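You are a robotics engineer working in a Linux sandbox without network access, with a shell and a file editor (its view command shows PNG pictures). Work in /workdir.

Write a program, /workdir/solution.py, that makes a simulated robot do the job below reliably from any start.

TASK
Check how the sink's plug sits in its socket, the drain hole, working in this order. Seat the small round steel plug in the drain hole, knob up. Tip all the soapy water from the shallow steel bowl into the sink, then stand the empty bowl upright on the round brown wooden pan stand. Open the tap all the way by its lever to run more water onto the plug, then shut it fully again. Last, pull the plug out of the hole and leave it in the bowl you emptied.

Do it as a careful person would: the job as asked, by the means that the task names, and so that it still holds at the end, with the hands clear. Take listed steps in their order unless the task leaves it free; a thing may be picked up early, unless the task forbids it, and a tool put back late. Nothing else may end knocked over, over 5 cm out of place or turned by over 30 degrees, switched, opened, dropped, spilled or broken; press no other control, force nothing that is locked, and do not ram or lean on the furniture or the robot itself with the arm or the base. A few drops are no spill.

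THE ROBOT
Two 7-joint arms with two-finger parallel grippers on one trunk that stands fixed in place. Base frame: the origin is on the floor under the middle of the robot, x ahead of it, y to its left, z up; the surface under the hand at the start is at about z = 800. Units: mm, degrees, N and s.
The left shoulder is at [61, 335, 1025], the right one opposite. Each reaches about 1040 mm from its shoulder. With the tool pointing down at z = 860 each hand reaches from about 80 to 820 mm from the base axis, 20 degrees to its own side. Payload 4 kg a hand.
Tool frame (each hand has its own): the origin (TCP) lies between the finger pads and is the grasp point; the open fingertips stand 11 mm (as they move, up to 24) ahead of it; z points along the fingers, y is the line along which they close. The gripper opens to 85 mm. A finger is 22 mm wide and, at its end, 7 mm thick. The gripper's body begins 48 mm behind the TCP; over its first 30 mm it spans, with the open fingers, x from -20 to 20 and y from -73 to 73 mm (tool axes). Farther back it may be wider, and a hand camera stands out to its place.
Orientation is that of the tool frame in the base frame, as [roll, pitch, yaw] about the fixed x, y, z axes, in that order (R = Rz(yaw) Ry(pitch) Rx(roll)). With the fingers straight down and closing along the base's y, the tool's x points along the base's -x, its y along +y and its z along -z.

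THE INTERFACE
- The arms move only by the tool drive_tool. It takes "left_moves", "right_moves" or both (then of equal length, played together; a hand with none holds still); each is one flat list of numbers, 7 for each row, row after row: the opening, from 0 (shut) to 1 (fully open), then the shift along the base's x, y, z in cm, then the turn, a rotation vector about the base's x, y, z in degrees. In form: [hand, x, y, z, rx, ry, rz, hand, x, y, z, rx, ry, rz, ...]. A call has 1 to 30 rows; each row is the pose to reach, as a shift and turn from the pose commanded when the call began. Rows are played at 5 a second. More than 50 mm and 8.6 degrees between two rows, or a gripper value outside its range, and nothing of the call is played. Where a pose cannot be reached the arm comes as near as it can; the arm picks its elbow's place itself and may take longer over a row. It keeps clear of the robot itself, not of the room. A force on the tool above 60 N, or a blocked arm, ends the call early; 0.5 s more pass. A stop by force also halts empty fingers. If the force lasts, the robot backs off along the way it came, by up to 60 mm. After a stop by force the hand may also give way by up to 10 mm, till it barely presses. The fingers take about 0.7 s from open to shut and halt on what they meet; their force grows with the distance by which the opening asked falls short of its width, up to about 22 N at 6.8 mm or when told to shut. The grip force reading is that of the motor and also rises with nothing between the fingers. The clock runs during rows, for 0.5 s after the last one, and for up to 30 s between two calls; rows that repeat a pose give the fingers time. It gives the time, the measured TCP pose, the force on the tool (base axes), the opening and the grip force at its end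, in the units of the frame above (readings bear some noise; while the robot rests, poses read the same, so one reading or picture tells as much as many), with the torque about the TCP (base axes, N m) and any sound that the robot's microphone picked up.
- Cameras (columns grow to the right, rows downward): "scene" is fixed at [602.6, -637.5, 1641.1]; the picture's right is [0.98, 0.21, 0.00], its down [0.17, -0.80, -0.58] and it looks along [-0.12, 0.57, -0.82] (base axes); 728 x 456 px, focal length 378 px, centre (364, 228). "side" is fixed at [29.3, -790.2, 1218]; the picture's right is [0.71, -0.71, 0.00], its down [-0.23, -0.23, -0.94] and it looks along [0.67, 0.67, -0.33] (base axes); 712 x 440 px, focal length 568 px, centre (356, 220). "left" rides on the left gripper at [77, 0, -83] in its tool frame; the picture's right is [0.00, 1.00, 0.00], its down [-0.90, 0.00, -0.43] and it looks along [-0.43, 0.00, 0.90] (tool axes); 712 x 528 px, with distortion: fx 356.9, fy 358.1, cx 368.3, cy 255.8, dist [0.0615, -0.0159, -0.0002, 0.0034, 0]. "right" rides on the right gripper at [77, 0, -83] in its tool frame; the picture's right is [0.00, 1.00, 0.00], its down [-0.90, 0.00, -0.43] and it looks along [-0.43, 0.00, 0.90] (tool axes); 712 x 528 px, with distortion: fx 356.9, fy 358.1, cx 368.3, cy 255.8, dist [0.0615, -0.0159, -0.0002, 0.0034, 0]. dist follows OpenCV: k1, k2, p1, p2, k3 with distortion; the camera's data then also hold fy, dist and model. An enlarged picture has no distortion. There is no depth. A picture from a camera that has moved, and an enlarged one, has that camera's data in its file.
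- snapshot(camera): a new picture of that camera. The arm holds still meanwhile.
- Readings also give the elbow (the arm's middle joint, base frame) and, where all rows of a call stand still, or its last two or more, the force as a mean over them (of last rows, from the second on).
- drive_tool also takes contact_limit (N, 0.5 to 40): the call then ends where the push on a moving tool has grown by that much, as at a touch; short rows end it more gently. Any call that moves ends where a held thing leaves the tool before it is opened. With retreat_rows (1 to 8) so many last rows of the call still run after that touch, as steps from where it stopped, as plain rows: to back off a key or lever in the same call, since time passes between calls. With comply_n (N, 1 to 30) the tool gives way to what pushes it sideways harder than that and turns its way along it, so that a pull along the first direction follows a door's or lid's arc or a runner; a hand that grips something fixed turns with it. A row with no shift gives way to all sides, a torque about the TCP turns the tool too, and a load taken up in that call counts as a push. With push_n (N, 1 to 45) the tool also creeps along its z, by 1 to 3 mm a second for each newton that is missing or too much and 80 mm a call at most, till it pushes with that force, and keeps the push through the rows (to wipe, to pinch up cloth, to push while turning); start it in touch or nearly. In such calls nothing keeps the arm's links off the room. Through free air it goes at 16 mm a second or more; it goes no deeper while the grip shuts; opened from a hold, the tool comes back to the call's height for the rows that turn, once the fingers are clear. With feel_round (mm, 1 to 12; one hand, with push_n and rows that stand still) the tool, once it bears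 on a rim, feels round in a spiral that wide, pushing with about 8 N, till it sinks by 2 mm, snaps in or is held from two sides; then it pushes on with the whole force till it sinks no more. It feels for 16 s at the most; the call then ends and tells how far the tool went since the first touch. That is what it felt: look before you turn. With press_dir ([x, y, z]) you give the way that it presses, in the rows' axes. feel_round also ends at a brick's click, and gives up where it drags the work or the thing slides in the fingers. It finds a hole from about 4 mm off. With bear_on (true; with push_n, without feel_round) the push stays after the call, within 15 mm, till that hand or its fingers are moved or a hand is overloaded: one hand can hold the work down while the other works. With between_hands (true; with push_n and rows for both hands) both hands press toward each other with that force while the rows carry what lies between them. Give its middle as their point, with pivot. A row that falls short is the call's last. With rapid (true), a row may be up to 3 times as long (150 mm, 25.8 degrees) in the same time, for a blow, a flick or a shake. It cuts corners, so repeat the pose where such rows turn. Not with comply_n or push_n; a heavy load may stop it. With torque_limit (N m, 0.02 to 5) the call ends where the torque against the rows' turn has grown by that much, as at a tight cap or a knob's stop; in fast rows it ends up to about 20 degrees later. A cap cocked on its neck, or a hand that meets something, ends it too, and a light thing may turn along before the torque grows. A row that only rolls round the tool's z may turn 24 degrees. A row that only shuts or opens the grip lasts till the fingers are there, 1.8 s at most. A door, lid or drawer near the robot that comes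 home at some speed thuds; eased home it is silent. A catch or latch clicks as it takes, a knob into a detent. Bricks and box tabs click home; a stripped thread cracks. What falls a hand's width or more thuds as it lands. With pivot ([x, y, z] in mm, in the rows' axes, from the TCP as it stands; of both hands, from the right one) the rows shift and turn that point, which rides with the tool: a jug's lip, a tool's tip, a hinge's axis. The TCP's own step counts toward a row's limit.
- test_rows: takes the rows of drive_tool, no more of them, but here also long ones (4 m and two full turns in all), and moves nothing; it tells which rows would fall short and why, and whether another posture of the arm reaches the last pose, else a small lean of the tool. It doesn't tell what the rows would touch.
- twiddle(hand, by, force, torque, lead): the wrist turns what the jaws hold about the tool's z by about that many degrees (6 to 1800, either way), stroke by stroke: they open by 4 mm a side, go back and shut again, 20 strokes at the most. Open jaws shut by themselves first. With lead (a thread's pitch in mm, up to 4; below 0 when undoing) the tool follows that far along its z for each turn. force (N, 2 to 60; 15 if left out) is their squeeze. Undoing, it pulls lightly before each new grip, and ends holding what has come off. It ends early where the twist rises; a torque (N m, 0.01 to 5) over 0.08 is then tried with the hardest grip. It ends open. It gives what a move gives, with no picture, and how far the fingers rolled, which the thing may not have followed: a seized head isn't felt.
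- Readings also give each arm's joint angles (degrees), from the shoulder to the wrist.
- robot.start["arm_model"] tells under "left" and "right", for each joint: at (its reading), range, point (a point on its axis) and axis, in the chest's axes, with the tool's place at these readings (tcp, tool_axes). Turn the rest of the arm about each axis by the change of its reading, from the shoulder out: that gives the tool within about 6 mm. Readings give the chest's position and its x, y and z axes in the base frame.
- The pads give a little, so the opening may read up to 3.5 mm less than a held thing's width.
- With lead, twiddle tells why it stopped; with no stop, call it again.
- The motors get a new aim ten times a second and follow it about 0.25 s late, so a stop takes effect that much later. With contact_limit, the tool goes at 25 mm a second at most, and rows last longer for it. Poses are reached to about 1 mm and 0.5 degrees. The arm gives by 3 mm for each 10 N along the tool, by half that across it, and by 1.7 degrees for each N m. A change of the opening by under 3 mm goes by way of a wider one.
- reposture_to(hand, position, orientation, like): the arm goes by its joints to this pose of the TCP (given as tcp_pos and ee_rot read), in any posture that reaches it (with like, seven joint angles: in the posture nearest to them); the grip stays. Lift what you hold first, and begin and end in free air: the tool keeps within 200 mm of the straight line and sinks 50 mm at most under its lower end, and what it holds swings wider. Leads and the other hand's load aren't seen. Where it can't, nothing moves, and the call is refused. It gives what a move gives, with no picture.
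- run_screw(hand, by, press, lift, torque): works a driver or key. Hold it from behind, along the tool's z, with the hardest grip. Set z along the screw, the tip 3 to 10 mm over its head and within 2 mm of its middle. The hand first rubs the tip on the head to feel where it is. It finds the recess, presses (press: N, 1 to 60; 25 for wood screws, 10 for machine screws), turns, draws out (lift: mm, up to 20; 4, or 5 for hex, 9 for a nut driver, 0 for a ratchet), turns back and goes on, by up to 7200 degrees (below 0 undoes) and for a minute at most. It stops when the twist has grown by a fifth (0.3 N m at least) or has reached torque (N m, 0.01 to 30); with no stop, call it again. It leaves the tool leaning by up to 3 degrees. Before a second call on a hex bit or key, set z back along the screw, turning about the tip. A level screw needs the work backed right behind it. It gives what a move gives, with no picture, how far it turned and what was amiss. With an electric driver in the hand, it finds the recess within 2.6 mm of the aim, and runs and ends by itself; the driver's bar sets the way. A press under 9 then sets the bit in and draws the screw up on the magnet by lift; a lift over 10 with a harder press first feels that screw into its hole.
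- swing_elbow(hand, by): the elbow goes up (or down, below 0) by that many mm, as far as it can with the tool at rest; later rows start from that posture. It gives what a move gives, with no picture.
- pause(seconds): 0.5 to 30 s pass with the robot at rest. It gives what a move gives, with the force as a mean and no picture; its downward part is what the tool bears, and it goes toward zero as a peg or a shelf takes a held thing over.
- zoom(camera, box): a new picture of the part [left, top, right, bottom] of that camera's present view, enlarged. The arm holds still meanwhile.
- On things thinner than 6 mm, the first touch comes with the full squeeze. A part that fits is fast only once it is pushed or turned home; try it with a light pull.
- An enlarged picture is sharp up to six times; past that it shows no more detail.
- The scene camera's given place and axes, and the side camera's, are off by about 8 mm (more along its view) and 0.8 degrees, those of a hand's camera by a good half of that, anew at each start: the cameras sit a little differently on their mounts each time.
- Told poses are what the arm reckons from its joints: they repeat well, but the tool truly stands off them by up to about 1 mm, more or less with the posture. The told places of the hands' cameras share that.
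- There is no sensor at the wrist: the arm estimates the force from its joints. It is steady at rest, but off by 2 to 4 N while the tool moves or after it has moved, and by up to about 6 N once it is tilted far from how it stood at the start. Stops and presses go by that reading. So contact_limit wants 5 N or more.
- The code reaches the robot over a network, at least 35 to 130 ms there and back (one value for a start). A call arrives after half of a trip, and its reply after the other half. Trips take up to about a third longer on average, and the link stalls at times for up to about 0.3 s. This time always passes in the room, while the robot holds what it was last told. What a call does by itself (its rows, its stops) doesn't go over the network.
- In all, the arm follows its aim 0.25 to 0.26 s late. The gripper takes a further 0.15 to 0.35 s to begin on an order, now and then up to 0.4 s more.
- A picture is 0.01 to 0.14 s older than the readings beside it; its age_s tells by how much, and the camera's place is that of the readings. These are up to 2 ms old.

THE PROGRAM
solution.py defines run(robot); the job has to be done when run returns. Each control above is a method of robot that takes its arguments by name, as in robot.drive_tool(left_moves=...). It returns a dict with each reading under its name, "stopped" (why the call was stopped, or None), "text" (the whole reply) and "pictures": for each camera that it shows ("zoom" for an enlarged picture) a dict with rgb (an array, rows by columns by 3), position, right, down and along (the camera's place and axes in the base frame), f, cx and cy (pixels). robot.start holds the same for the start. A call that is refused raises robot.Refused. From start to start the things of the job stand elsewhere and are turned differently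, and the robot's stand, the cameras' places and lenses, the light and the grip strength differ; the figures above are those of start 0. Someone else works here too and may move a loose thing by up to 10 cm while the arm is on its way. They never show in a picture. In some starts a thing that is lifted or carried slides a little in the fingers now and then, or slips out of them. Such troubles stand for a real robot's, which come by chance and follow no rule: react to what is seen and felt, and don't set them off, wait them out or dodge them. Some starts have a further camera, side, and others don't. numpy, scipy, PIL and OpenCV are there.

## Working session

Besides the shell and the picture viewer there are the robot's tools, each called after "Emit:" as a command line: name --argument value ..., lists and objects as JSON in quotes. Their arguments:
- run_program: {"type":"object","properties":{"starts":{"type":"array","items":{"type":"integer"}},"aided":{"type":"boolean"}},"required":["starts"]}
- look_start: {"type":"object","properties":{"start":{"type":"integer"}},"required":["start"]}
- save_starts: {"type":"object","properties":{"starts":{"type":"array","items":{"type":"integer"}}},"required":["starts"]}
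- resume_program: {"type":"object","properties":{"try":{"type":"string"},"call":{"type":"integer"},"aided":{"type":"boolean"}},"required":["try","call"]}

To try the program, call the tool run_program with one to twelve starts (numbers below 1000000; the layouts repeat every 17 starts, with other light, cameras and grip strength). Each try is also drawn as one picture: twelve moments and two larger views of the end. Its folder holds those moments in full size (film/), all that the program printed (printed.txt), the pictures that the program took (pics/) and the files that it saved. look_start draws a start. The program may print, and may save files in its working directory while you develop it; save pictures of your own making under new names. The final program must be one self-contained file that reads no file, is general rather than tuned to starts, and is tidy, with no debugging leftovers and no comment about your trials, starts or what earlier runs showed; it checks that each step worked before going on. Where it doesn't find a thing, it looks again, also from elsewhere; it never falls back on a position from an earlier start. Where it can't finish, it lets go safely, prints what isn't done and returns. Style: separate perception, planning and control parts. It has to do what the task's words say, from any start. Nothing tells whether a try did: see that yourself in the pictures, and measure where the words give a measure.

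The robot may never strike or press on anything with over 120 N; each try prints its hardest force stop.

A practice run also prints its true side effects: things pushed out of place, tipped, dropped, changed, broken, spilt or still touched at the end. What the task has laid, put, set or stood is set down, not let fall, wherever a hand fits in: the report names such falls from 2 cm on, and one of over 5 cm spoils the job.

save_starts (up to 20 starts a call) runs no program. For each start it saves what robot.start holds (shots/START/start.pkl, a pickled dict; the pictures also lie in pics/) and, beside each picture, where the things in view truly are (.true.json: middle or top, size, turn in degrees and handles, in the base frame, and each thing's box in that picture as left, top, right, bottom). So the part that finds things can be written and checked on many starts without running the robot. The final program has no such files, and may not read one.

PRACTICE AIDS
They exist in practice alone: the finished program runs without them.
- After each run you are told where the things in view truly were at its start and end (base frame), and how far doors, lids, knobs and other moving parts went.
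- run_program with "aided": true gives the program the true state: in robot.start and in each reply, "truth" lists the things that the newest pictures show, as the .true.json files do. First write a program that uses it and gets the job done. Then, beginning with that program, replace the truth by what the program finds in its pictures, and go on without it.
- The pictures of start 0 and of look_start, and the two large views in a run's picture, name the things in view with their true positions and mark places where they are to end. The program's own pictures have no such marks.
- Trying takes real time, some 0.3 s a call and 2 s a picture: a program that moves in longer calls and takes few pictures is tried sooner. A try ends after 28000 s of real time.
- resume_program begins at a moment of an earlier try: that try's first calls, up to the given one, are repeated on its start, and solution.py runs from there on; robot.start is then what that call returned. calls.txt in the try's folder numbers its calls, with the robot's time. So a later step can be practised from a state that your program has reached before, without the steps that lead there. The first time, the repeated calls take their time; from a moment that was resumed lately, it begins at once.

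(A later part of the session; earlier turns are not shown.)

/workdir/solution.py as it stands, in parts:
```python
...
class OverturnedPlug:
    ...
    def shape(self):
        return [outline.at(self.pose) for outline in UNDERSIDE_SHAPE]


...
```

View /workdir/view/all054a.png

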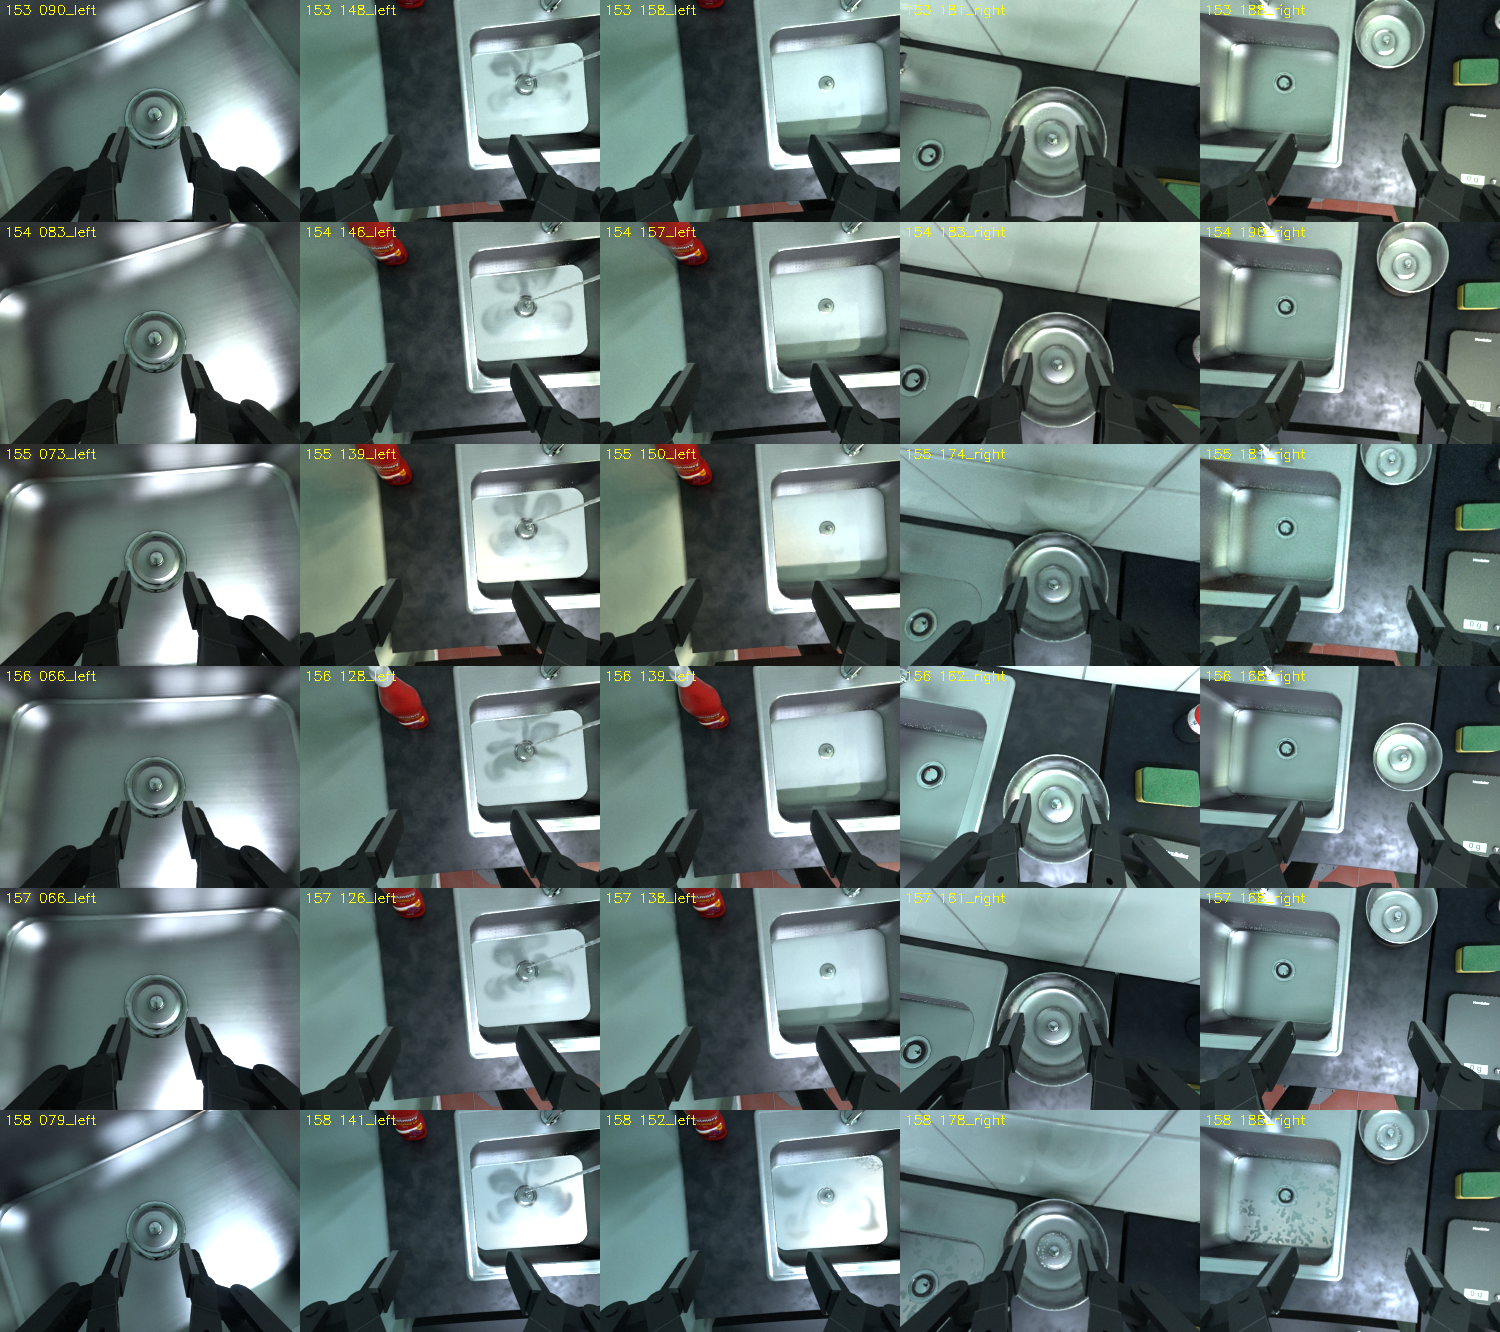

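View /workdir/view/all054b.png

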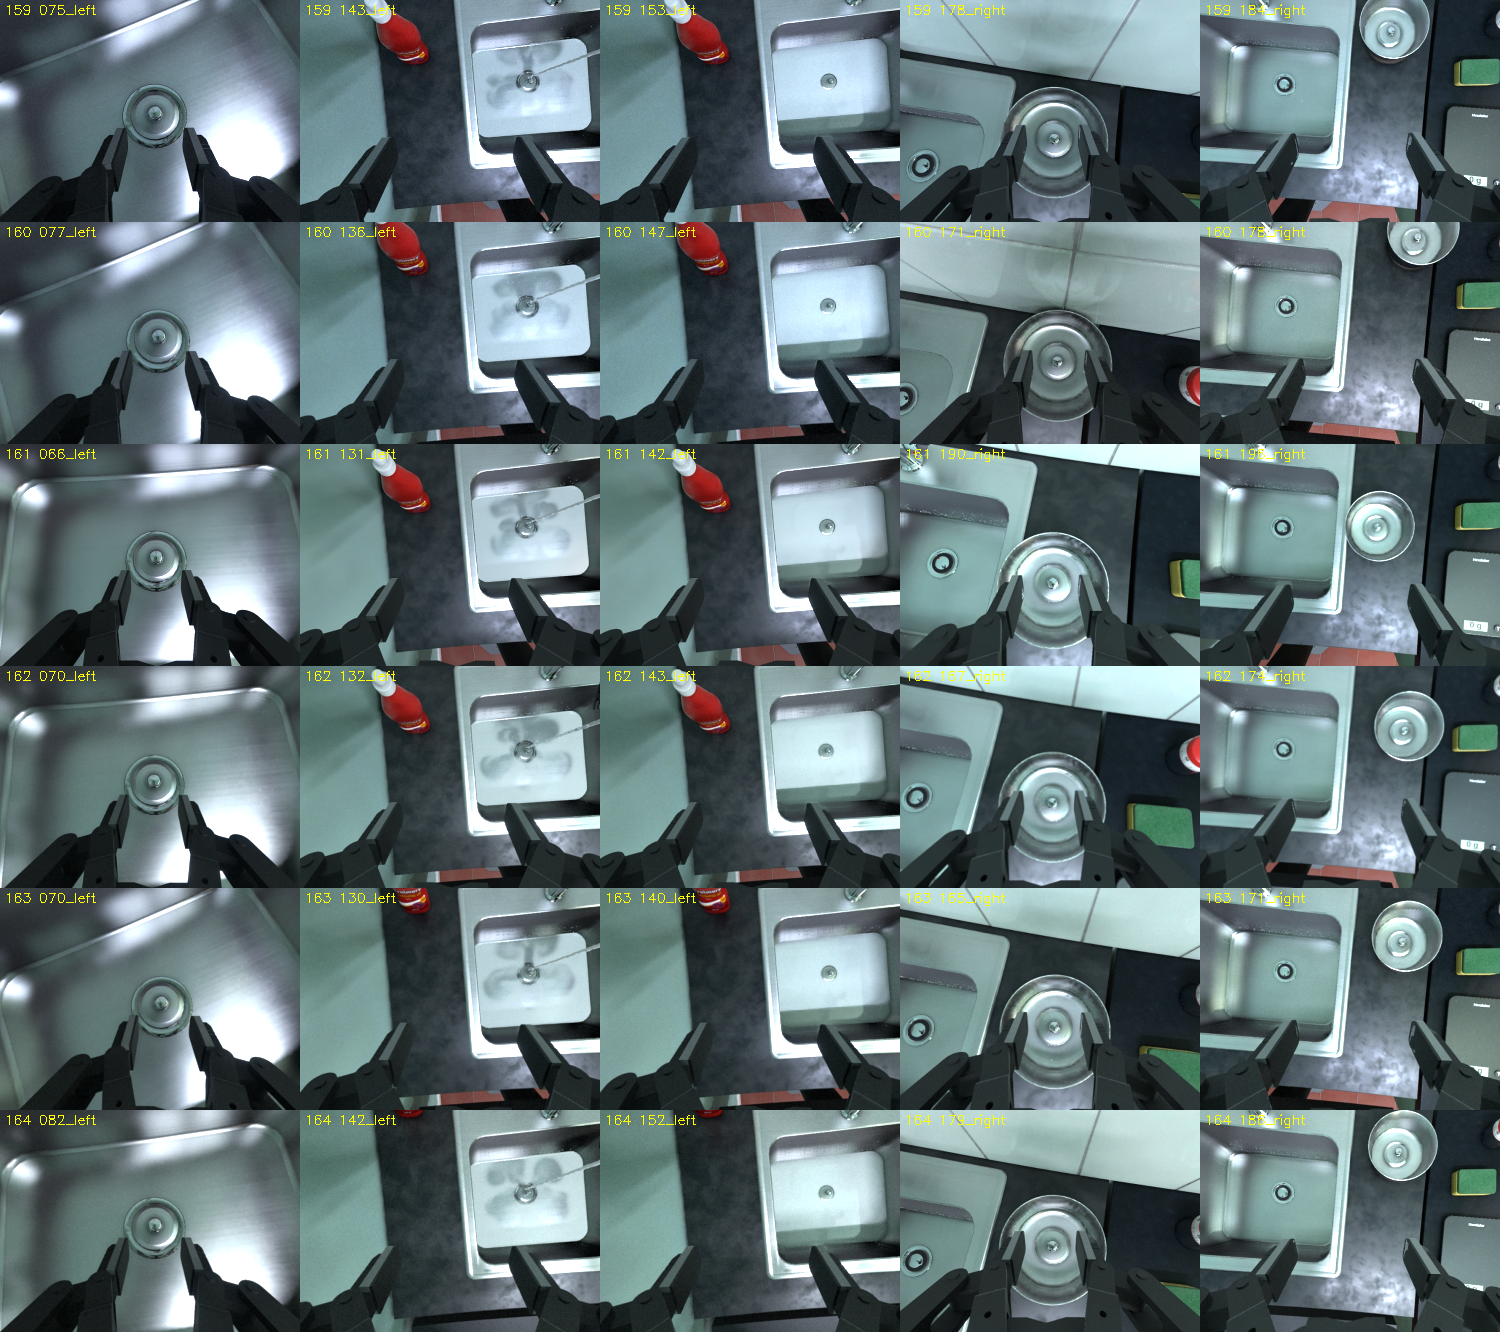

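Emit:
run_program --starts '[165,166,167,168,169,170,171,172,173,174,175,176]'

```text
start 165: the program ran to its end; ended at 280 s after 141 calls; force stops 0; side effects: none; picture: runs/055_start165/film.png
truly, at the start (base frame, mm): plug middle [508.0, 304.0, 813.0], turned -12.0 degrees; kitchen sink plug hole top [623.0, 0.0, 630.0], turned -90.0 degrees; steel bowl of soapy water middle [441.0, -362.0, 829.0], turned 9.0 degrees; sink bowl middle [594.0, 0.0, 642.0], turned -90.0 degrees; wooden pan stand middle [682.0, -425.0, 807.0], turned 7.0 degrees; tap lever middle [828.0, -60.0, 872.0], turned to 0.0 degrees (shut 0.0, open 40.0); tap spout middle [750.0, 0.0, 1072.0], turned to 0.0 degrees (shut 0.0, open 60.0)
truly, at the end (base frame, mm): plug middle [680.0, -424.0, 830.0], turned -79.0 degrees; kitchen sink plug hole top [623.0, 0.0, 630.0], turned -90.0 degrees; steel bowl of soapy water middle [679.0, -425.0, 842.0], turned -60.0 degrees; sink bowl middle [594.0, 0.0, 642.0], turned -90.0 degrees; wooden pan stand middle [682.0, -425.0, 806.0], turned 7.0 degrees; tap lever middle [828.0, -60.0, 872.0], turned to -0.0 degrees (shut 0.0, open 40.0); tap spout middle [750.0, 0.0, 1072.0], turned to -0.0 degrees (shut 0.0, open 60.0); washing-up liquid middle [830.0, 390.0, 912.0], turned -90.0 degrees
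truly, parts that move: tap lever turns from 0 (shut) to 40 (open) degrees: 0 at the start, 0 to 40 on the way, -0 at the end; tap spout turns from 0 (shut) to 60 (open) degrees: 0 at the start, 0 to 0 on the way, -0 at the end; kitchen scale tare button slides from 0 (shut) to 2 (open) mm: -0 at the start, -0 to -0 on the way, -0 at the end; dial turns from 0 (shut) to 355 (open) degrees: 0 at the start, 0 to 0 on the way, 0 at the end
The job is done.

start 166: the program ran to its end; ended at 281 s after 147 calls; force stops 0; side effects: none; picture: runs/055_start166/film.png
truly, at the start (base frame, mm): plug middle [621.0, 410.0, 813.0], turned -129.0 degrees; kitchen sink plug hole top [623.0, 0.0, 630.0], turned -90.0 degrees; steel bowl of soapy water middle [466.0, -361.0, 829.0], turned 77.0 degrees; sink bowl middle [594.0, 0.0, 642.0], turned -90.0 degrees; wooden pan stand middle [733.0, -393.0, 807.0], turned -164.0 degrees; tap lever middle [828.0, -60.0, 872.0], turned to 0.0 degrees (shut 0.0, open 40.0); tap spout middle [750.0, 0.0, 1072.0], turned to 0.0 degrees (shut 0.0, open 60.0)
truly, at the end (base frame, mm): plug middle [730.0, -394.0, 830.0], turned 152.0 degrees; kitchen sink plug hole top [623.0, 0.0, 630.0], turned -90.0 degrees; steel bowl of soapy water middle [730.0, -394.0, 842.0], turned 21.0 degrees; sink bowl middle [594.0, 0.0, 642.0], turned -90.0 degrees; wooden pan stand middle [733.0, -393.0, 806.0], turned -164.0 degrees; tap lever middle [828.0, -60.0, 872.0], turned to -0.0 degrees (shut 0.0, open 40.0); tap spout middle [750.0, 0.0, 1072.0], turned to -0.0 degrees (shut 0.0, open 60.0); washing-up liquid middle [780.0, 440.0, 912.0], turned -90.0 degrees
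truly, parts that move: tap lever turns from 0 (shut) to 40 (open) degrees: 0 at the start, 0 to 40 on the way, -0 at the end; tap spout turns from 0 (shut) to 60 (open) degrees: 0 at the start, 0 to 0 on the way, -0 at the end; kitchen scale tare button slides from 0 (shut) to 2 (open) mm: -0 at the start, -0 to -0 on the way, -0 at the end; dial turns from 0 (shut) to 355 (open) degrees: 0 at the start, 0 to 0 on the way, 0 at the end
The job is done.

start 167: the program ran to its end; ended at 281 s after 135 calls; force stops 0; side effects: none; picture: runs/055_start167/film.png
truly, at the start (base frame, mm): plug middle [423.0, 407.0, 813.0], turned 6.0 degrees; kitchen sink plug hole top [723.0, 0.0, 630.0], turned -90.0 degrees; steel bowl of soapy water middle [465.0, -361.0, 829.0], turned -111.0 degrees; sink bowl middle [694.0, 0.0, 642.0], turned -90.0 degrees; wooden pan stand middle [743.0, -348.0, 807.0], turned 153.0 degrees; tap lever middle [928.0, -60.0, 872.0], turned to 0.0 degrees (shut 0.0, open 40.0)
truly, at the end (base frame, mm): plug middle [743.0, -346.0, 830.0], turned -86.0 degrees; kitchen sink plug hole top [723.0, 0.0, 630.0], turned -90.0 degrees; steel bowl of soapy water middle [742.0, -345.0, 842.0], turned -165.0 degrees; sink bowl middle [694.0, 0.0, 642.0], turned -90.0 degrees; wooden pan stand middle [743.0, -348.0, 806.0], turned 153.0 degrees; tap lever middle [928.0, -60.0, 872.0], turned to 0.0 degrees (shut 0.0, open 40.0); washing-up liquid middle [880.0, 353.0, 912.0], turned -90.0 degrees; tap spout middle [850.0, 0.0, 1072.0], turned to 0.0 degrees (shut 0.0, open 60.0)
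truly, parts that move: tap lever turns from 0 (shut) to 40 (open) degrees: 0 at the start, 0 to 40 on the way, 0 at the end; tap spout turns from 0 (shut) to 60 (open) degrees: 0 at the start, 0 to 0 on the way, 0 at the end
The job is done.

start 168: the program ran to its end; ended at 283 s after 143 calls; force stops 0; side effects: none; picture: runs/055_start168/film.png
truly, at the start (base frame, mm): plug middle [525.0, 388.0, 813.0], turned 56.0 degrees; kitchen sink plug hole top [673.0, 0.0, 630.0], turned -90.0 degrees; steel bowl of soapy water middle [438.0, -353.0, 829.0], turned 44.0 degrees; sink bowl middle [644.0, 0.0, 642.0], turned -90.0 degrees; wooden pan stand middle [682.0, -381.0, 807.0], turned -146.0 degrees; tap lever middle [878.0, -60.0, 872.0], turned to 0.0 degrees (shut 0.0, open 40.0); tap spout middle [800.0, 0.0, 1072.0], turned to 0.0 degrees (shut 0.0, open 60.0)
truly, at the end (base frame, mm): plug middle [682.0, -379.0, 830.0], turned -40.0 degrees; kitchen sink plug hole top [673.0, 0.0, 630.0], turned -90.0 degrees; steel bowl of soapy water middle [684.0, -379.0, 842.0], turned -25.0 degrees; sink bowl middle [644.0, 0.0, 642.0], turned -90.0 degrees; wooden pan stand middle [682.0, -381.0, 806.0], turned -146.0 degrees; tap lever middle [878.0, -60.0, 872.0], turned to 0.0 degrees (shut 0.0, open 40.0); tap spout middle [800.0, 0.0, 1072.0], turned to -0.0 degrees (shut 0.0, open 60.0); washing-up liquid middle [830.0, 434.0, 912.0], turned -90.0 degrees
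truly, parts that move: tap lever turns from 0 (shut) to 40 (open) degrees: 0 at the start, 0 to 40 on the way, 0 at the end; tap spout turns from 0 (shut) to 60 (open) degrees: 0 at the start, 0 to 0 on the way, -0 at the end; kitchen scale tare button slides from 0 (shut) to 2 (open) mm: -0 at the start, -0 to -0 on the way, -0 at the end; dial turns from 0 (shut) to 355 (open) degrees: 0 at the start, 0 to 0 on the way, 0 at the end
The job is done.

start 169: the program ran to its end; ended at 274 s after 139 calls; force stops 0; side effects: none; picture: runs/055_start169/film.png
truly, at the start (base frame, mm): plug middle [392.0, 357.0, 813.0], turned 161.0 degrees; kitchen sink plug hole top [623.0, 0.0, 630.0], turned -90.0 degrees; steel bowl of soapy water middle [411.0, -404.0, 829.0], turned 169.0 degrees; sink bowl middle [594.0, 0.0, 642.0], turned -90.0 degrees; wooden pan stand middle [747.0, -354.0, 807.0], turned 152.0 degrees; tap lever middle [828.0, -60.0, 872.0], turned to 0.0 degrees (shut 0.0, open 40.0); tap spout middle [750.0, 0.0, 1072.0], turned to 0.0 degrees (shut 0.0, open 60.0)
truly, at the end (base frame, mm): plug middle [745.0, -352.0, 830.0], turned 54.0 degrees; kitchen sink plug hole top [623.0, 0.0, 630.0], turned -90.0 degrees; steel bowl of soapy water middle [744.0, -352.0, 842.0], turned 98.0 degrees; sink bowl middle [594.0, 0.0, 642.0], turned -90.0 degrees; wooden pan stand middle [747.0, -354.0, 806.0], turned 152.0 degrees; tap lever middle [828.0, -60.0, 872.0], turned to 0.0 degrees (shut 0.0, open 40.0); washing-up liquid middle [718.0, 390.0, 912.0], turned -90.0 degrees; tap spout middle [750.0, 0.0, 1072.0], turned to -0.0 degrees (shut 0.0, open 60.0)
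truly, parts that move: tap lever turns from 0 (shut) to 40 (open) degrees: 0 at the start, 0 to 40 on the way, 0 at the end; tap spout turns from 0 (shut) to 60 (open) degrees: 0 at the start, 0 to 0 on the way, -0 at the end; kitchen scale tare button slides from 0 (shut) to 2 (open) mm: -0 at the start, -0 to -0 on the way, -0 at the end; dial turns from 0 (shut) to 355 (open) degrees: 0 at the start, 0 to 0 on the way, 0 at the end
The job is done.

start 170: the program ran to its end; ended at 289 s after 147 calls; force stops 0; side effects: none; picture: runs/055_start170/film.png
truly, at the start (base frame, mm): plug middle [605.0, 317.0, 813.0], turned -127.0 degrees; kitchen sink plug hole top [623.0, 0.0, 630.0], turned -90.0 degrees; steel bowl of soapy water middle [480.0, -390.0, 829.0], turned 43.0 degrees; sink bowl middle [594.0, 0.0, 642.0], turned -90.0 degrees; wooden pan stand middle [739.0, -367.0, 807.0], turned 80.0 degrees; tap lever middle [828.0, -60.0, 872.0], turned to 0.0 degrees (shut 0.0, open 40.0); tap spout middle [750.0, 0.0, 1072.0], turned to 0.0 degrees (shut 0.0, open 60.0)
truly, at the end (base frame, mm): plug middle [743.0, -364.0, 830.0], turned 160.0 degrees; kitchen sink plug hole top [623.0, 0.0, 630.0], turned -90.0 degrees; steel bowl of soapy water middle [744.0, -364.0, 842.0], turned -11.0 degrees; sink bowl middle [594.0, 0.0, 642.0], turned -90.0 degrees; wooden pan stand middle [739.0, -367.0, 807.0], turned 80.0 degrees; tap lever middle [828.0, -60.0, 872.0], turned to -0.0 degrees (shut 0.0, open 40.0); tap spout middle [750.0, 0.0, 1072.0], turned to 0.0 degrees (shut 0.0, open 60.0); washing-up liquid middle [875.0, 390.0, 912.0], turned -90.0 degrees
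truly, parts that move: tap lever turns from 0 (shut) to 40 (open) degrees: 0 at the start, 0 to 40 on the way, -0 at the end; tap spout turns from 0 (shut) to 60 (open) degrees: 0 at the start, 0 to 0 on the way, 0 at the end; kitchen scale tare button slides from 0 (shut) to 2 (open) mm: -0 at the start, -0 to -0 on the way, -0 at the end; dial turns from 0 (shut) to 355 (open) degrees: 0 at the start, 0 to 0 on the way, 0 at the end
The job is done.

start 171: the program ran to its end; ended at 317 s after 154 calls; force stops 0; side effects: none; picture: runs/055_start171/film.png
truly, at the start (base frame, mm): plug middle [295.0, 402.0, 813.0], turned -4.0 degrees; kitchen sink plug hole top [573.0, 0.0, 630.0], turned -90.0 degrees; steel bowl of soapy water middle [331.0, -368.0, 829.0], turned 125.0 degrees; sink bowl middle [544.0, 0.0, 642.0], turned -90.0 degrees; wooden pan stand middle [684.0, -406.0, 807.0], turned 11.0 degrees; tap lever middle [778.0, -60.0, 872.0], turned to 0.0 degrees (shut 0.0, open 40.0); tap spout middle [700.0, 0.0, 1072.0], turned to 0.0 degrees (shut 0.0, open 60.0); kitchen scale middle [420.0, -630.0, 809.0], turned -90.0 degrees; sponge middle [625.0, -610.0, 816.0]; kitchen scale tare button middle [334.0, -685.0, 819.0], slid to -0.0 (shut 0.0, open 2.0)
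truly, at the end (base frame, mm): plug middle [685.0, -406.0, 830.0], turned -166.0 degrees; kitchen sink plug hole top [573.0, 0.0, 630.0], turned -90.0 degrees; steel bowl of soapy water middle [686.0, -405.0, 842.0], turned 26.0 degrees; sink bowl middle [544.0, 0.0, 642.0], turned -90.0 degrees; wooden pan stand middle [684.0, -406.0, 806.0], turned 11.0 degrees; tap lever middle [778.0, -60.0, 872.0], turned to 0.1 degrees (shut 0.0, open 40.0); tap spout middle [700.0, 0.0, 1072.0], turned to 0.0 degrees (shut 0.0, open 60.0); washing-up liquid middle [730.0, 442.0, 912.0], turned -90.0 degrees
truly, parts that move: tap lever turns from 0 (shut) to 40 (open) degrees: 0 at the start, 0 to 40 on the way, 0.1 at the end; tap spout turns from 0 (shut) to 60 (open) degrees: 0 at the start, 0 to 0 on the way, 0 at the end; kitchen scale tare button slides from 0 (shut) to 2 (open) mm: -0 at the start, -0 to -0 on the way, -0 at the end; dial turns from 0 (shut) to 355 (open) degrees: 0 at the start, 0 to 0 on the way, 0 at the end
The job is done.

start 172: the program ran to its end; ended at 268 s after 139 calls; force stops 0; side effects: none; picture: runs/055_start172/film.png
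truly, at the start (base frame, mm): plug middle [445.0, 420.0, 813.0], turned -86.0 degrees; kitchen sink plug hole top [623.0, 0.0, 630.0], turned -90.0 degrees; steel bowl of soapy water middle [528.0, -359.0, 829.0], turned -102.0 degrees; sink bowl middle [594.0, 0.0, 642.0], turned -90.0 degrees; wooden pan stand middle [825.0, -363.0, 807.0], turned -169.0 degrees; tap lever middle [828.0, -60.0, 872.0], turned to 0.0 degrees (shut 0.0, open 40.0); tap spout middle [750.0, 0.0, 1072.0], turned to 0.0 degrees (shut 0.0, open 60.0)
truly, at the end (base frame, mm): plug middle [804.0, -361.0, 830.0], turned 177.0 degrees; kitchen sink plug hole top [623.0, 0.0, 630.0], turned -90.0 degrees; steel bowl of soapy water middle [809.0, -362.0, 842.0], turned -159.0 degrees; sink bowl middle [594.0, 0.0, 642.0], turned -90.0 degrees; wooden pan stand middle [825.0, -363.0, 807.0], turned -169.0 degrees; tap lever middle [828.0, -60.0, 872.0], turned to -0.0 degrees (shut 0.0, open 40.0); tap spout middle [750.0, 0.0, 1072.0], turned to -0.0 degrees (shut 0.0, open 60.0); washing-up liquid middle [780.0, 435.0, 912.0], turned -90.0 degrees
truly, parts that move: tap lever turns from 0 (shut) to 40 (open) degrees: 0 at the start, 0 to 40 on the way, -0 at the end; tap spout turns from 0 (shut) to 60 (open) degrees: 0 at the start, 0 to 0 on the way, -0 at the end; kitchen scale tare button slides from 0 (shut) to 2 (open) mm: -0 at the start, -0 to -0 on the way, -0 at the end; dial turns from 0 (shut) to 355 (open) degrees: 0 at the start, 0 to 0 on the way, 0 at the end
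The job is done.

start 173: the program ran to its end; ended at 289 s after 142 calls; force stops 0; side effects: none; picture: runs/055_start173/film.png
truly, at the start (base frame, mm): plug middle [461.0, 455.0, 813.0], turned 117.0 degrees; kitchen sink plug hole top [723.0, 0.0, 630.0], turned -90.0 degrees; steel bowl of soapy water middle [486.0, -415.0, 829.0], turned 95.0 degrees; sink bowl middle [694.0, 0.0, 642.0], turned -90.0 degrees; wooden pan stand middle [704.0, -412.0, 807.0], turned -126.0 degrees; tap lever middle [928.0, -60.0, 872.0], turned to 0.0 degrees (shut 0.0, open 40.0); tap spout middle [850.0, 0.0, 1072.0], turned to 0.0 degrees (shut 0.0, open 60.0)
truly, at the end (base frame, mm): plug middle [700.0, -411.0, 830.0], turned 38.0 degrees; kitchen sink plug hole top [723.0, 0.0, 630.0], turned -90.0 degrees; steel bowl of soapy water middle [703.0, -411.0, 842.0], turned 41.0 degrees; sink bowl middle [694.0, 0.0, 642.0], turned -90.0 degrees; wooden pan stand middle [704.0, -412.0, 806.0], turned -126.0 degrees; tap lever middle [928.0, -60.0, 872.0], turned to 0.0 degrees (shut 0.0, open 40.0); washing-up liquid middle [825.0, 390.0, 912.0], turned -90.0 degrees; tap spout middle [850.0, 0.0, 1072.0], turned to -0.0 degrees (shut 0.0, open 60.0)
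truly, parts that move: tap lever turns from 0 (shut) to 40 (open) degrees: 0 at the start, 0 to 40 on the way, 0 at the end; tap spout turns from 0 (shut) to 60 (open) degrees: 0 at the start, 0 to 0 on the way, -0 at the end; kitchen scale tare button slides from 0 (shut) to 2 (open) mm: -0 at the start, -0 to -0 on the way, -0 at the end; dial turns from 0 (shut) to 355 (open) degrees: 0 at the start, 0 to 0 on the way, 0 at the end
The job is done.

start 174: the program ran to its end; ended at 288 s after 143 calls; force stops 0; side effects: none; picture: runs/055_start174/film.png
truly, at the start (base frame, mm): plug middle [523.0, 457.0, 813.0], turned -101.0 degrees; kitchen sink plug hole top [723.0, 0.0, 630.0], turned -90.0 degrees; steel bowl of soapy water middle [609.0, -400.0, 829.0], turned -93.0 degrees; sink bowl middle [694.0, 0.0, 642.0], turned -90.0 degrees; wooden pan stand middle [867.0, -385.0, 807.0], turned -69.0 degrees; tap lever middle [928.0, -60.0, 872.0], turned to 0.0 degrees (shut 0.0, open 40.0)
truly, at the end (base frame, mm): plug middle [864.0, -382.0, 830.0], turned -179.0 degrees; kitchen sink plug hole top [723.0, 0.0, 630.0], turned -90.0 degrees; steel bowl of soapy water middle [866.0, -383.0, 842.0], turned -148.0 degrees; sink bowl middle [694.0, 0.0, 642.0], turned -90.0 degrees; wooden pan stand middle [867.0, -385.0, 807.0], turned -69.0 degrees; tap lever middle [928.0, -60.0, 872.0], turned to 0.1 degrees (shut 0.0, open 40.0); tap spout middle [850.0, 0.0, 1072.0], turned to -0.0 degrees (shut 0.0, open 60.0); washing-up liquid middle [909.0, 390.0, 912.0], turned -90.0 degrees
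truly, parts that move: tap lever turns from 0 (shut) to 40 (open) degrees: 0 at the start, 0 to 40 on the way, 0.1 at the end; tap spout turns from 0 (shut) to 60 (open) degrees: 0 at the start, 0 to 0 on the way, -0 at the end; kitchen scale tare button slides from 0 (shut) to 2 (open) mm: -0 at the start, -0 to -0 on the way, -0 at the end; dial turns from 0 (shut) to 355 (open) degrees: 0 at the start, 0 to 0 on the way, 0 at the end
The job is done.

start 175: the program ran to its end; ended at 342 s after 178 calls; force stops 0; side effects: none; picture: runs/055_start175/film.png
truly, at the start (base frame, mm): plug middle [610.0, 327.0, 813.0], turned 8.0 degrees; kitchen sink plug hole top [573.0, 0.0, 630.0], turned -90.0 degrees; steel bowl of soapy water middle [352.0, -386.0, 829.0], turned -168.0 degrees; sink bowl middle [544.0, 0.0, 642.0], turned -90.0 degrees; wooden pan stand middle [742.0, -361.0, 807.0], turned -115.0 degrees; tap lever middle [778.0, -60.0, 872.0], turned to 0.0 degrees (shut 0.0, open 40.0); tap spout middle [700.0, 0.0, 1072.0], turned to 0.0 degrees (shut 0.0, open 60.0)
truly, at the end (base frame, mm): plug middle [738.0, -359.0, 830.0], turned -64.0 degrees; kitchen sink plug hole top [573.0, 0.0, 630.0], turned -90.0 degrees; steel bowl of soapy water middle [739.0, -360.0, 842.0], turned 116.0 degrees; sink bowl middle [544.0, 0.0, 642.0], turned -90.0 degrees; wooden pan stand middle [742.0, -361.0, 807.0], turned -115.0 degrees; tap lever middle [778.0, -60.0, 872.0], turned to -0.0 degrees (shut 0.0, open 40.0); tap spout middle [700.0, 0.0, 1072.0], turned to 0.0 degrees (shut 0.0, open 60.0); washing-up liquid middle [770.0, 390.0, 912.0], turned -90.0 degrees
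truly, parts that move: tap lever turns from 0 (shut) to 40 (open) degrees: 0 at the start, 0 to 40 on the way, -0 at the end; tap spout turns from 0 (shut) to 60 (open) degrees: 0 at the start, 0 to 0 on the way, 0 at the end; kitchen scale tare button slides from 0 (shut) to 2 (open) mm: -0 at the start, -0 to -0 on the way, -0 at the end; dial turns from 0 (shut) to 355 (open) degrees: 0 at the start, 0 to 0 on the way, 0 at the end
Trouble in the step 'tip the bowl out and stand it on the pan stand': the bowl no longer hangs free
The job is done.

start 176: the program ran to its end; ended at 306 s after 157 calls; force stops 0; side effects: none; picture: runs/055_start176/film.png
truly, at the start (base frame, mm): plug middle [458.0, 310.0, 813.0], turned -171.0 degrees; kitchen sink plug hole top [673.0, 0.0, 630.0], turned -90.0 degrees; steel bowl of soapy water middle [450.0, -392.0, 829.0], turned 113.0 degrees; sink bowl middle [644.0, 0.0, 642.0], turned -90.0 degrees; wooden pan stand middle [808.0, -373.0, 807.0], turned -71.0 degrees; tap lever middle [878.0, -60.0, 872.0], turned to 0.0 degrees (shut 0.0, open 40.0); tap spout middle [800.0, 0.0, 1072.0], turned to 0.0 degrees (shut 0.0, open 60.0)
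truly, at the end (base frame, mm): plug middle [810.0, -369.0, 830.0], turned 106.0 degrees; kitchen sink plug hole top [673.0, 0.0, 630.0], turned -90.0 degrees; steel bowl of soapy water middle [812.0, -370.0, 842.0], turned 61.0 degrees; sink bowl middle [644.0, 0.0, 642.0], turned -90.0 degrees; wooden pan stand middle [808.0, -373.0, 807.0], turned -70.0 degrees; tap lever middle [878.0, -60.0, 872.0], turned to -0.0 degrees (shut 0.0, open 40.0); washing-up liquid middle [758.0, 390.0, 912.0], turned -90.0 degrees; tap spout middle [800.0, 0.0, 1072.0], turned to -0.0 degrees (shut 0.0, open 60.0)
truly, parts that move: tap lever turns from 0 (shut) to 40 (open) degrees: 0 at the start, 0 to 40 on the way, -0 at the end; tap spout turns from 0 (shut) to 60 (open) degrees: 0 at the start, 0 to 0 on the way, -0 at the end; kitchen scale tare button slides from 0 (shut) to 2 (open) mm: -0 at the start, -0 to -0 on the way, -0 at the end; dial turns from 0 (shut) to 355 (open) degrees: 0 at the start, 0 to 0 on the way, 0 at the end
Trouble in the step 'seat the plug in the drain': the fingers missed the plug
The job is done.
```

```bash
cd /workdir; python - <<'E'
import cv2, numpy as np, glob
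def tile(f,w=300):
    im=cv2.imread(f); im=cv2.resize(im,(w,int(w*im.shape[0]/im.shape[1])),interpolation=cv2.INTER_AREA)
    im=np.clip(im*(110/max(im.mean(),1)),0,255).astype(np.uint8)
    cv2.putText(im,f.split('_start')[1].replace('/pics/',' ')[:-4],(4,14),0,0.45,(0,255,255),1)
    return im
rows=[]
for s in range(165,177):
    L=sorted(glob.glob(f'runs/055_start{s}/pics/*_left.png')); R=sorted(glob.glob(f'runs/055_start{s}/pics/*_right.png'))
    rows.append(np.hstack([tile(f) for f in (L[-6 if s==175 else -5],L[-2],L[-1],R[-3],R[-1])]))
cv2.imwrite('view/all055a.png',np.vstack(rows[:6])); cv2.imwrite('view/all055b.png',np.vstack(rows[6:]))
R=sorted(glob.glob('runs/055_start175/pics/*_right.png'))[3:11]
L=sorted(glob.glob('runs/055_start176/pics/*_left.png'))[3:7]
t=[tile(f,380) for f in R+L]
cv2.imwrite('view/inc055.png',np.vstack([np.hstack(t[i:i+4]) for i in (0,4,8)]))
E
cut -c1-100 runs/055_start175/calls.txt | sed -n 66,112p | tr '\n' ';'; md5sum solution.py runs/055_start175/solution.py
```

```text
66 123.2 s reposture_to;67 125.1 s reposture_to;68 126.5 s drive_tool;69 126.5 s snapshot;70 127.3 s snapshot;71 127.6 s snapshot;72 131.7 s reposture_to;73 133.6 s reposture_to;74 135.6 s reposture_to;75 137.5 s reposture_to;76 139.5 s reposture_to;77 141.4 s reposture_to;78 143.8 s drive_tool;79 143.9 s snapshot;80 146.3 s drive_tool;81 150.4 s drive_tool;82 151.8 s drive_tool;83 153.9 s drive_tool;84 160.5 s drive_tool;85 162.1 s pause;86 163.1 s drive_tool;87 164.1 s drive_tool;88 165.2 s drive_tool;89 167.2 s drive_tool;90 169.2 s reposture_to;91 171.2 s reposture_to;92 173.1 s reposture_to;93 175.1 s reposture_to;94 177.1 s reposture_to;95 179.0 s reposture_to;96 180.8 s drive_tool;97 180.8 s snapshot;98 181.5 s snapshot;99 181.9 s snapshot;100 186.2 s reposture_to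;101 188.1 s reposture_to;102 190.1 s reposture_to;103 192.0 s reposture_to;104 193.9 s reposture_to;105 195.8 s reposture_to;106 197.5 s drive_tool;107 197.6 s snapshot;108 199.9 s drive_tool;109 204.1 s drive_tool;110 205.6 s drive_tool;111 207.7 s drive_tool;112 214.4 s drive_tool;56214116846de387ee74be6d38444d89  solution.py
56214116846de387ee74be6d38444d89  runs/055_start175/solution.py
```

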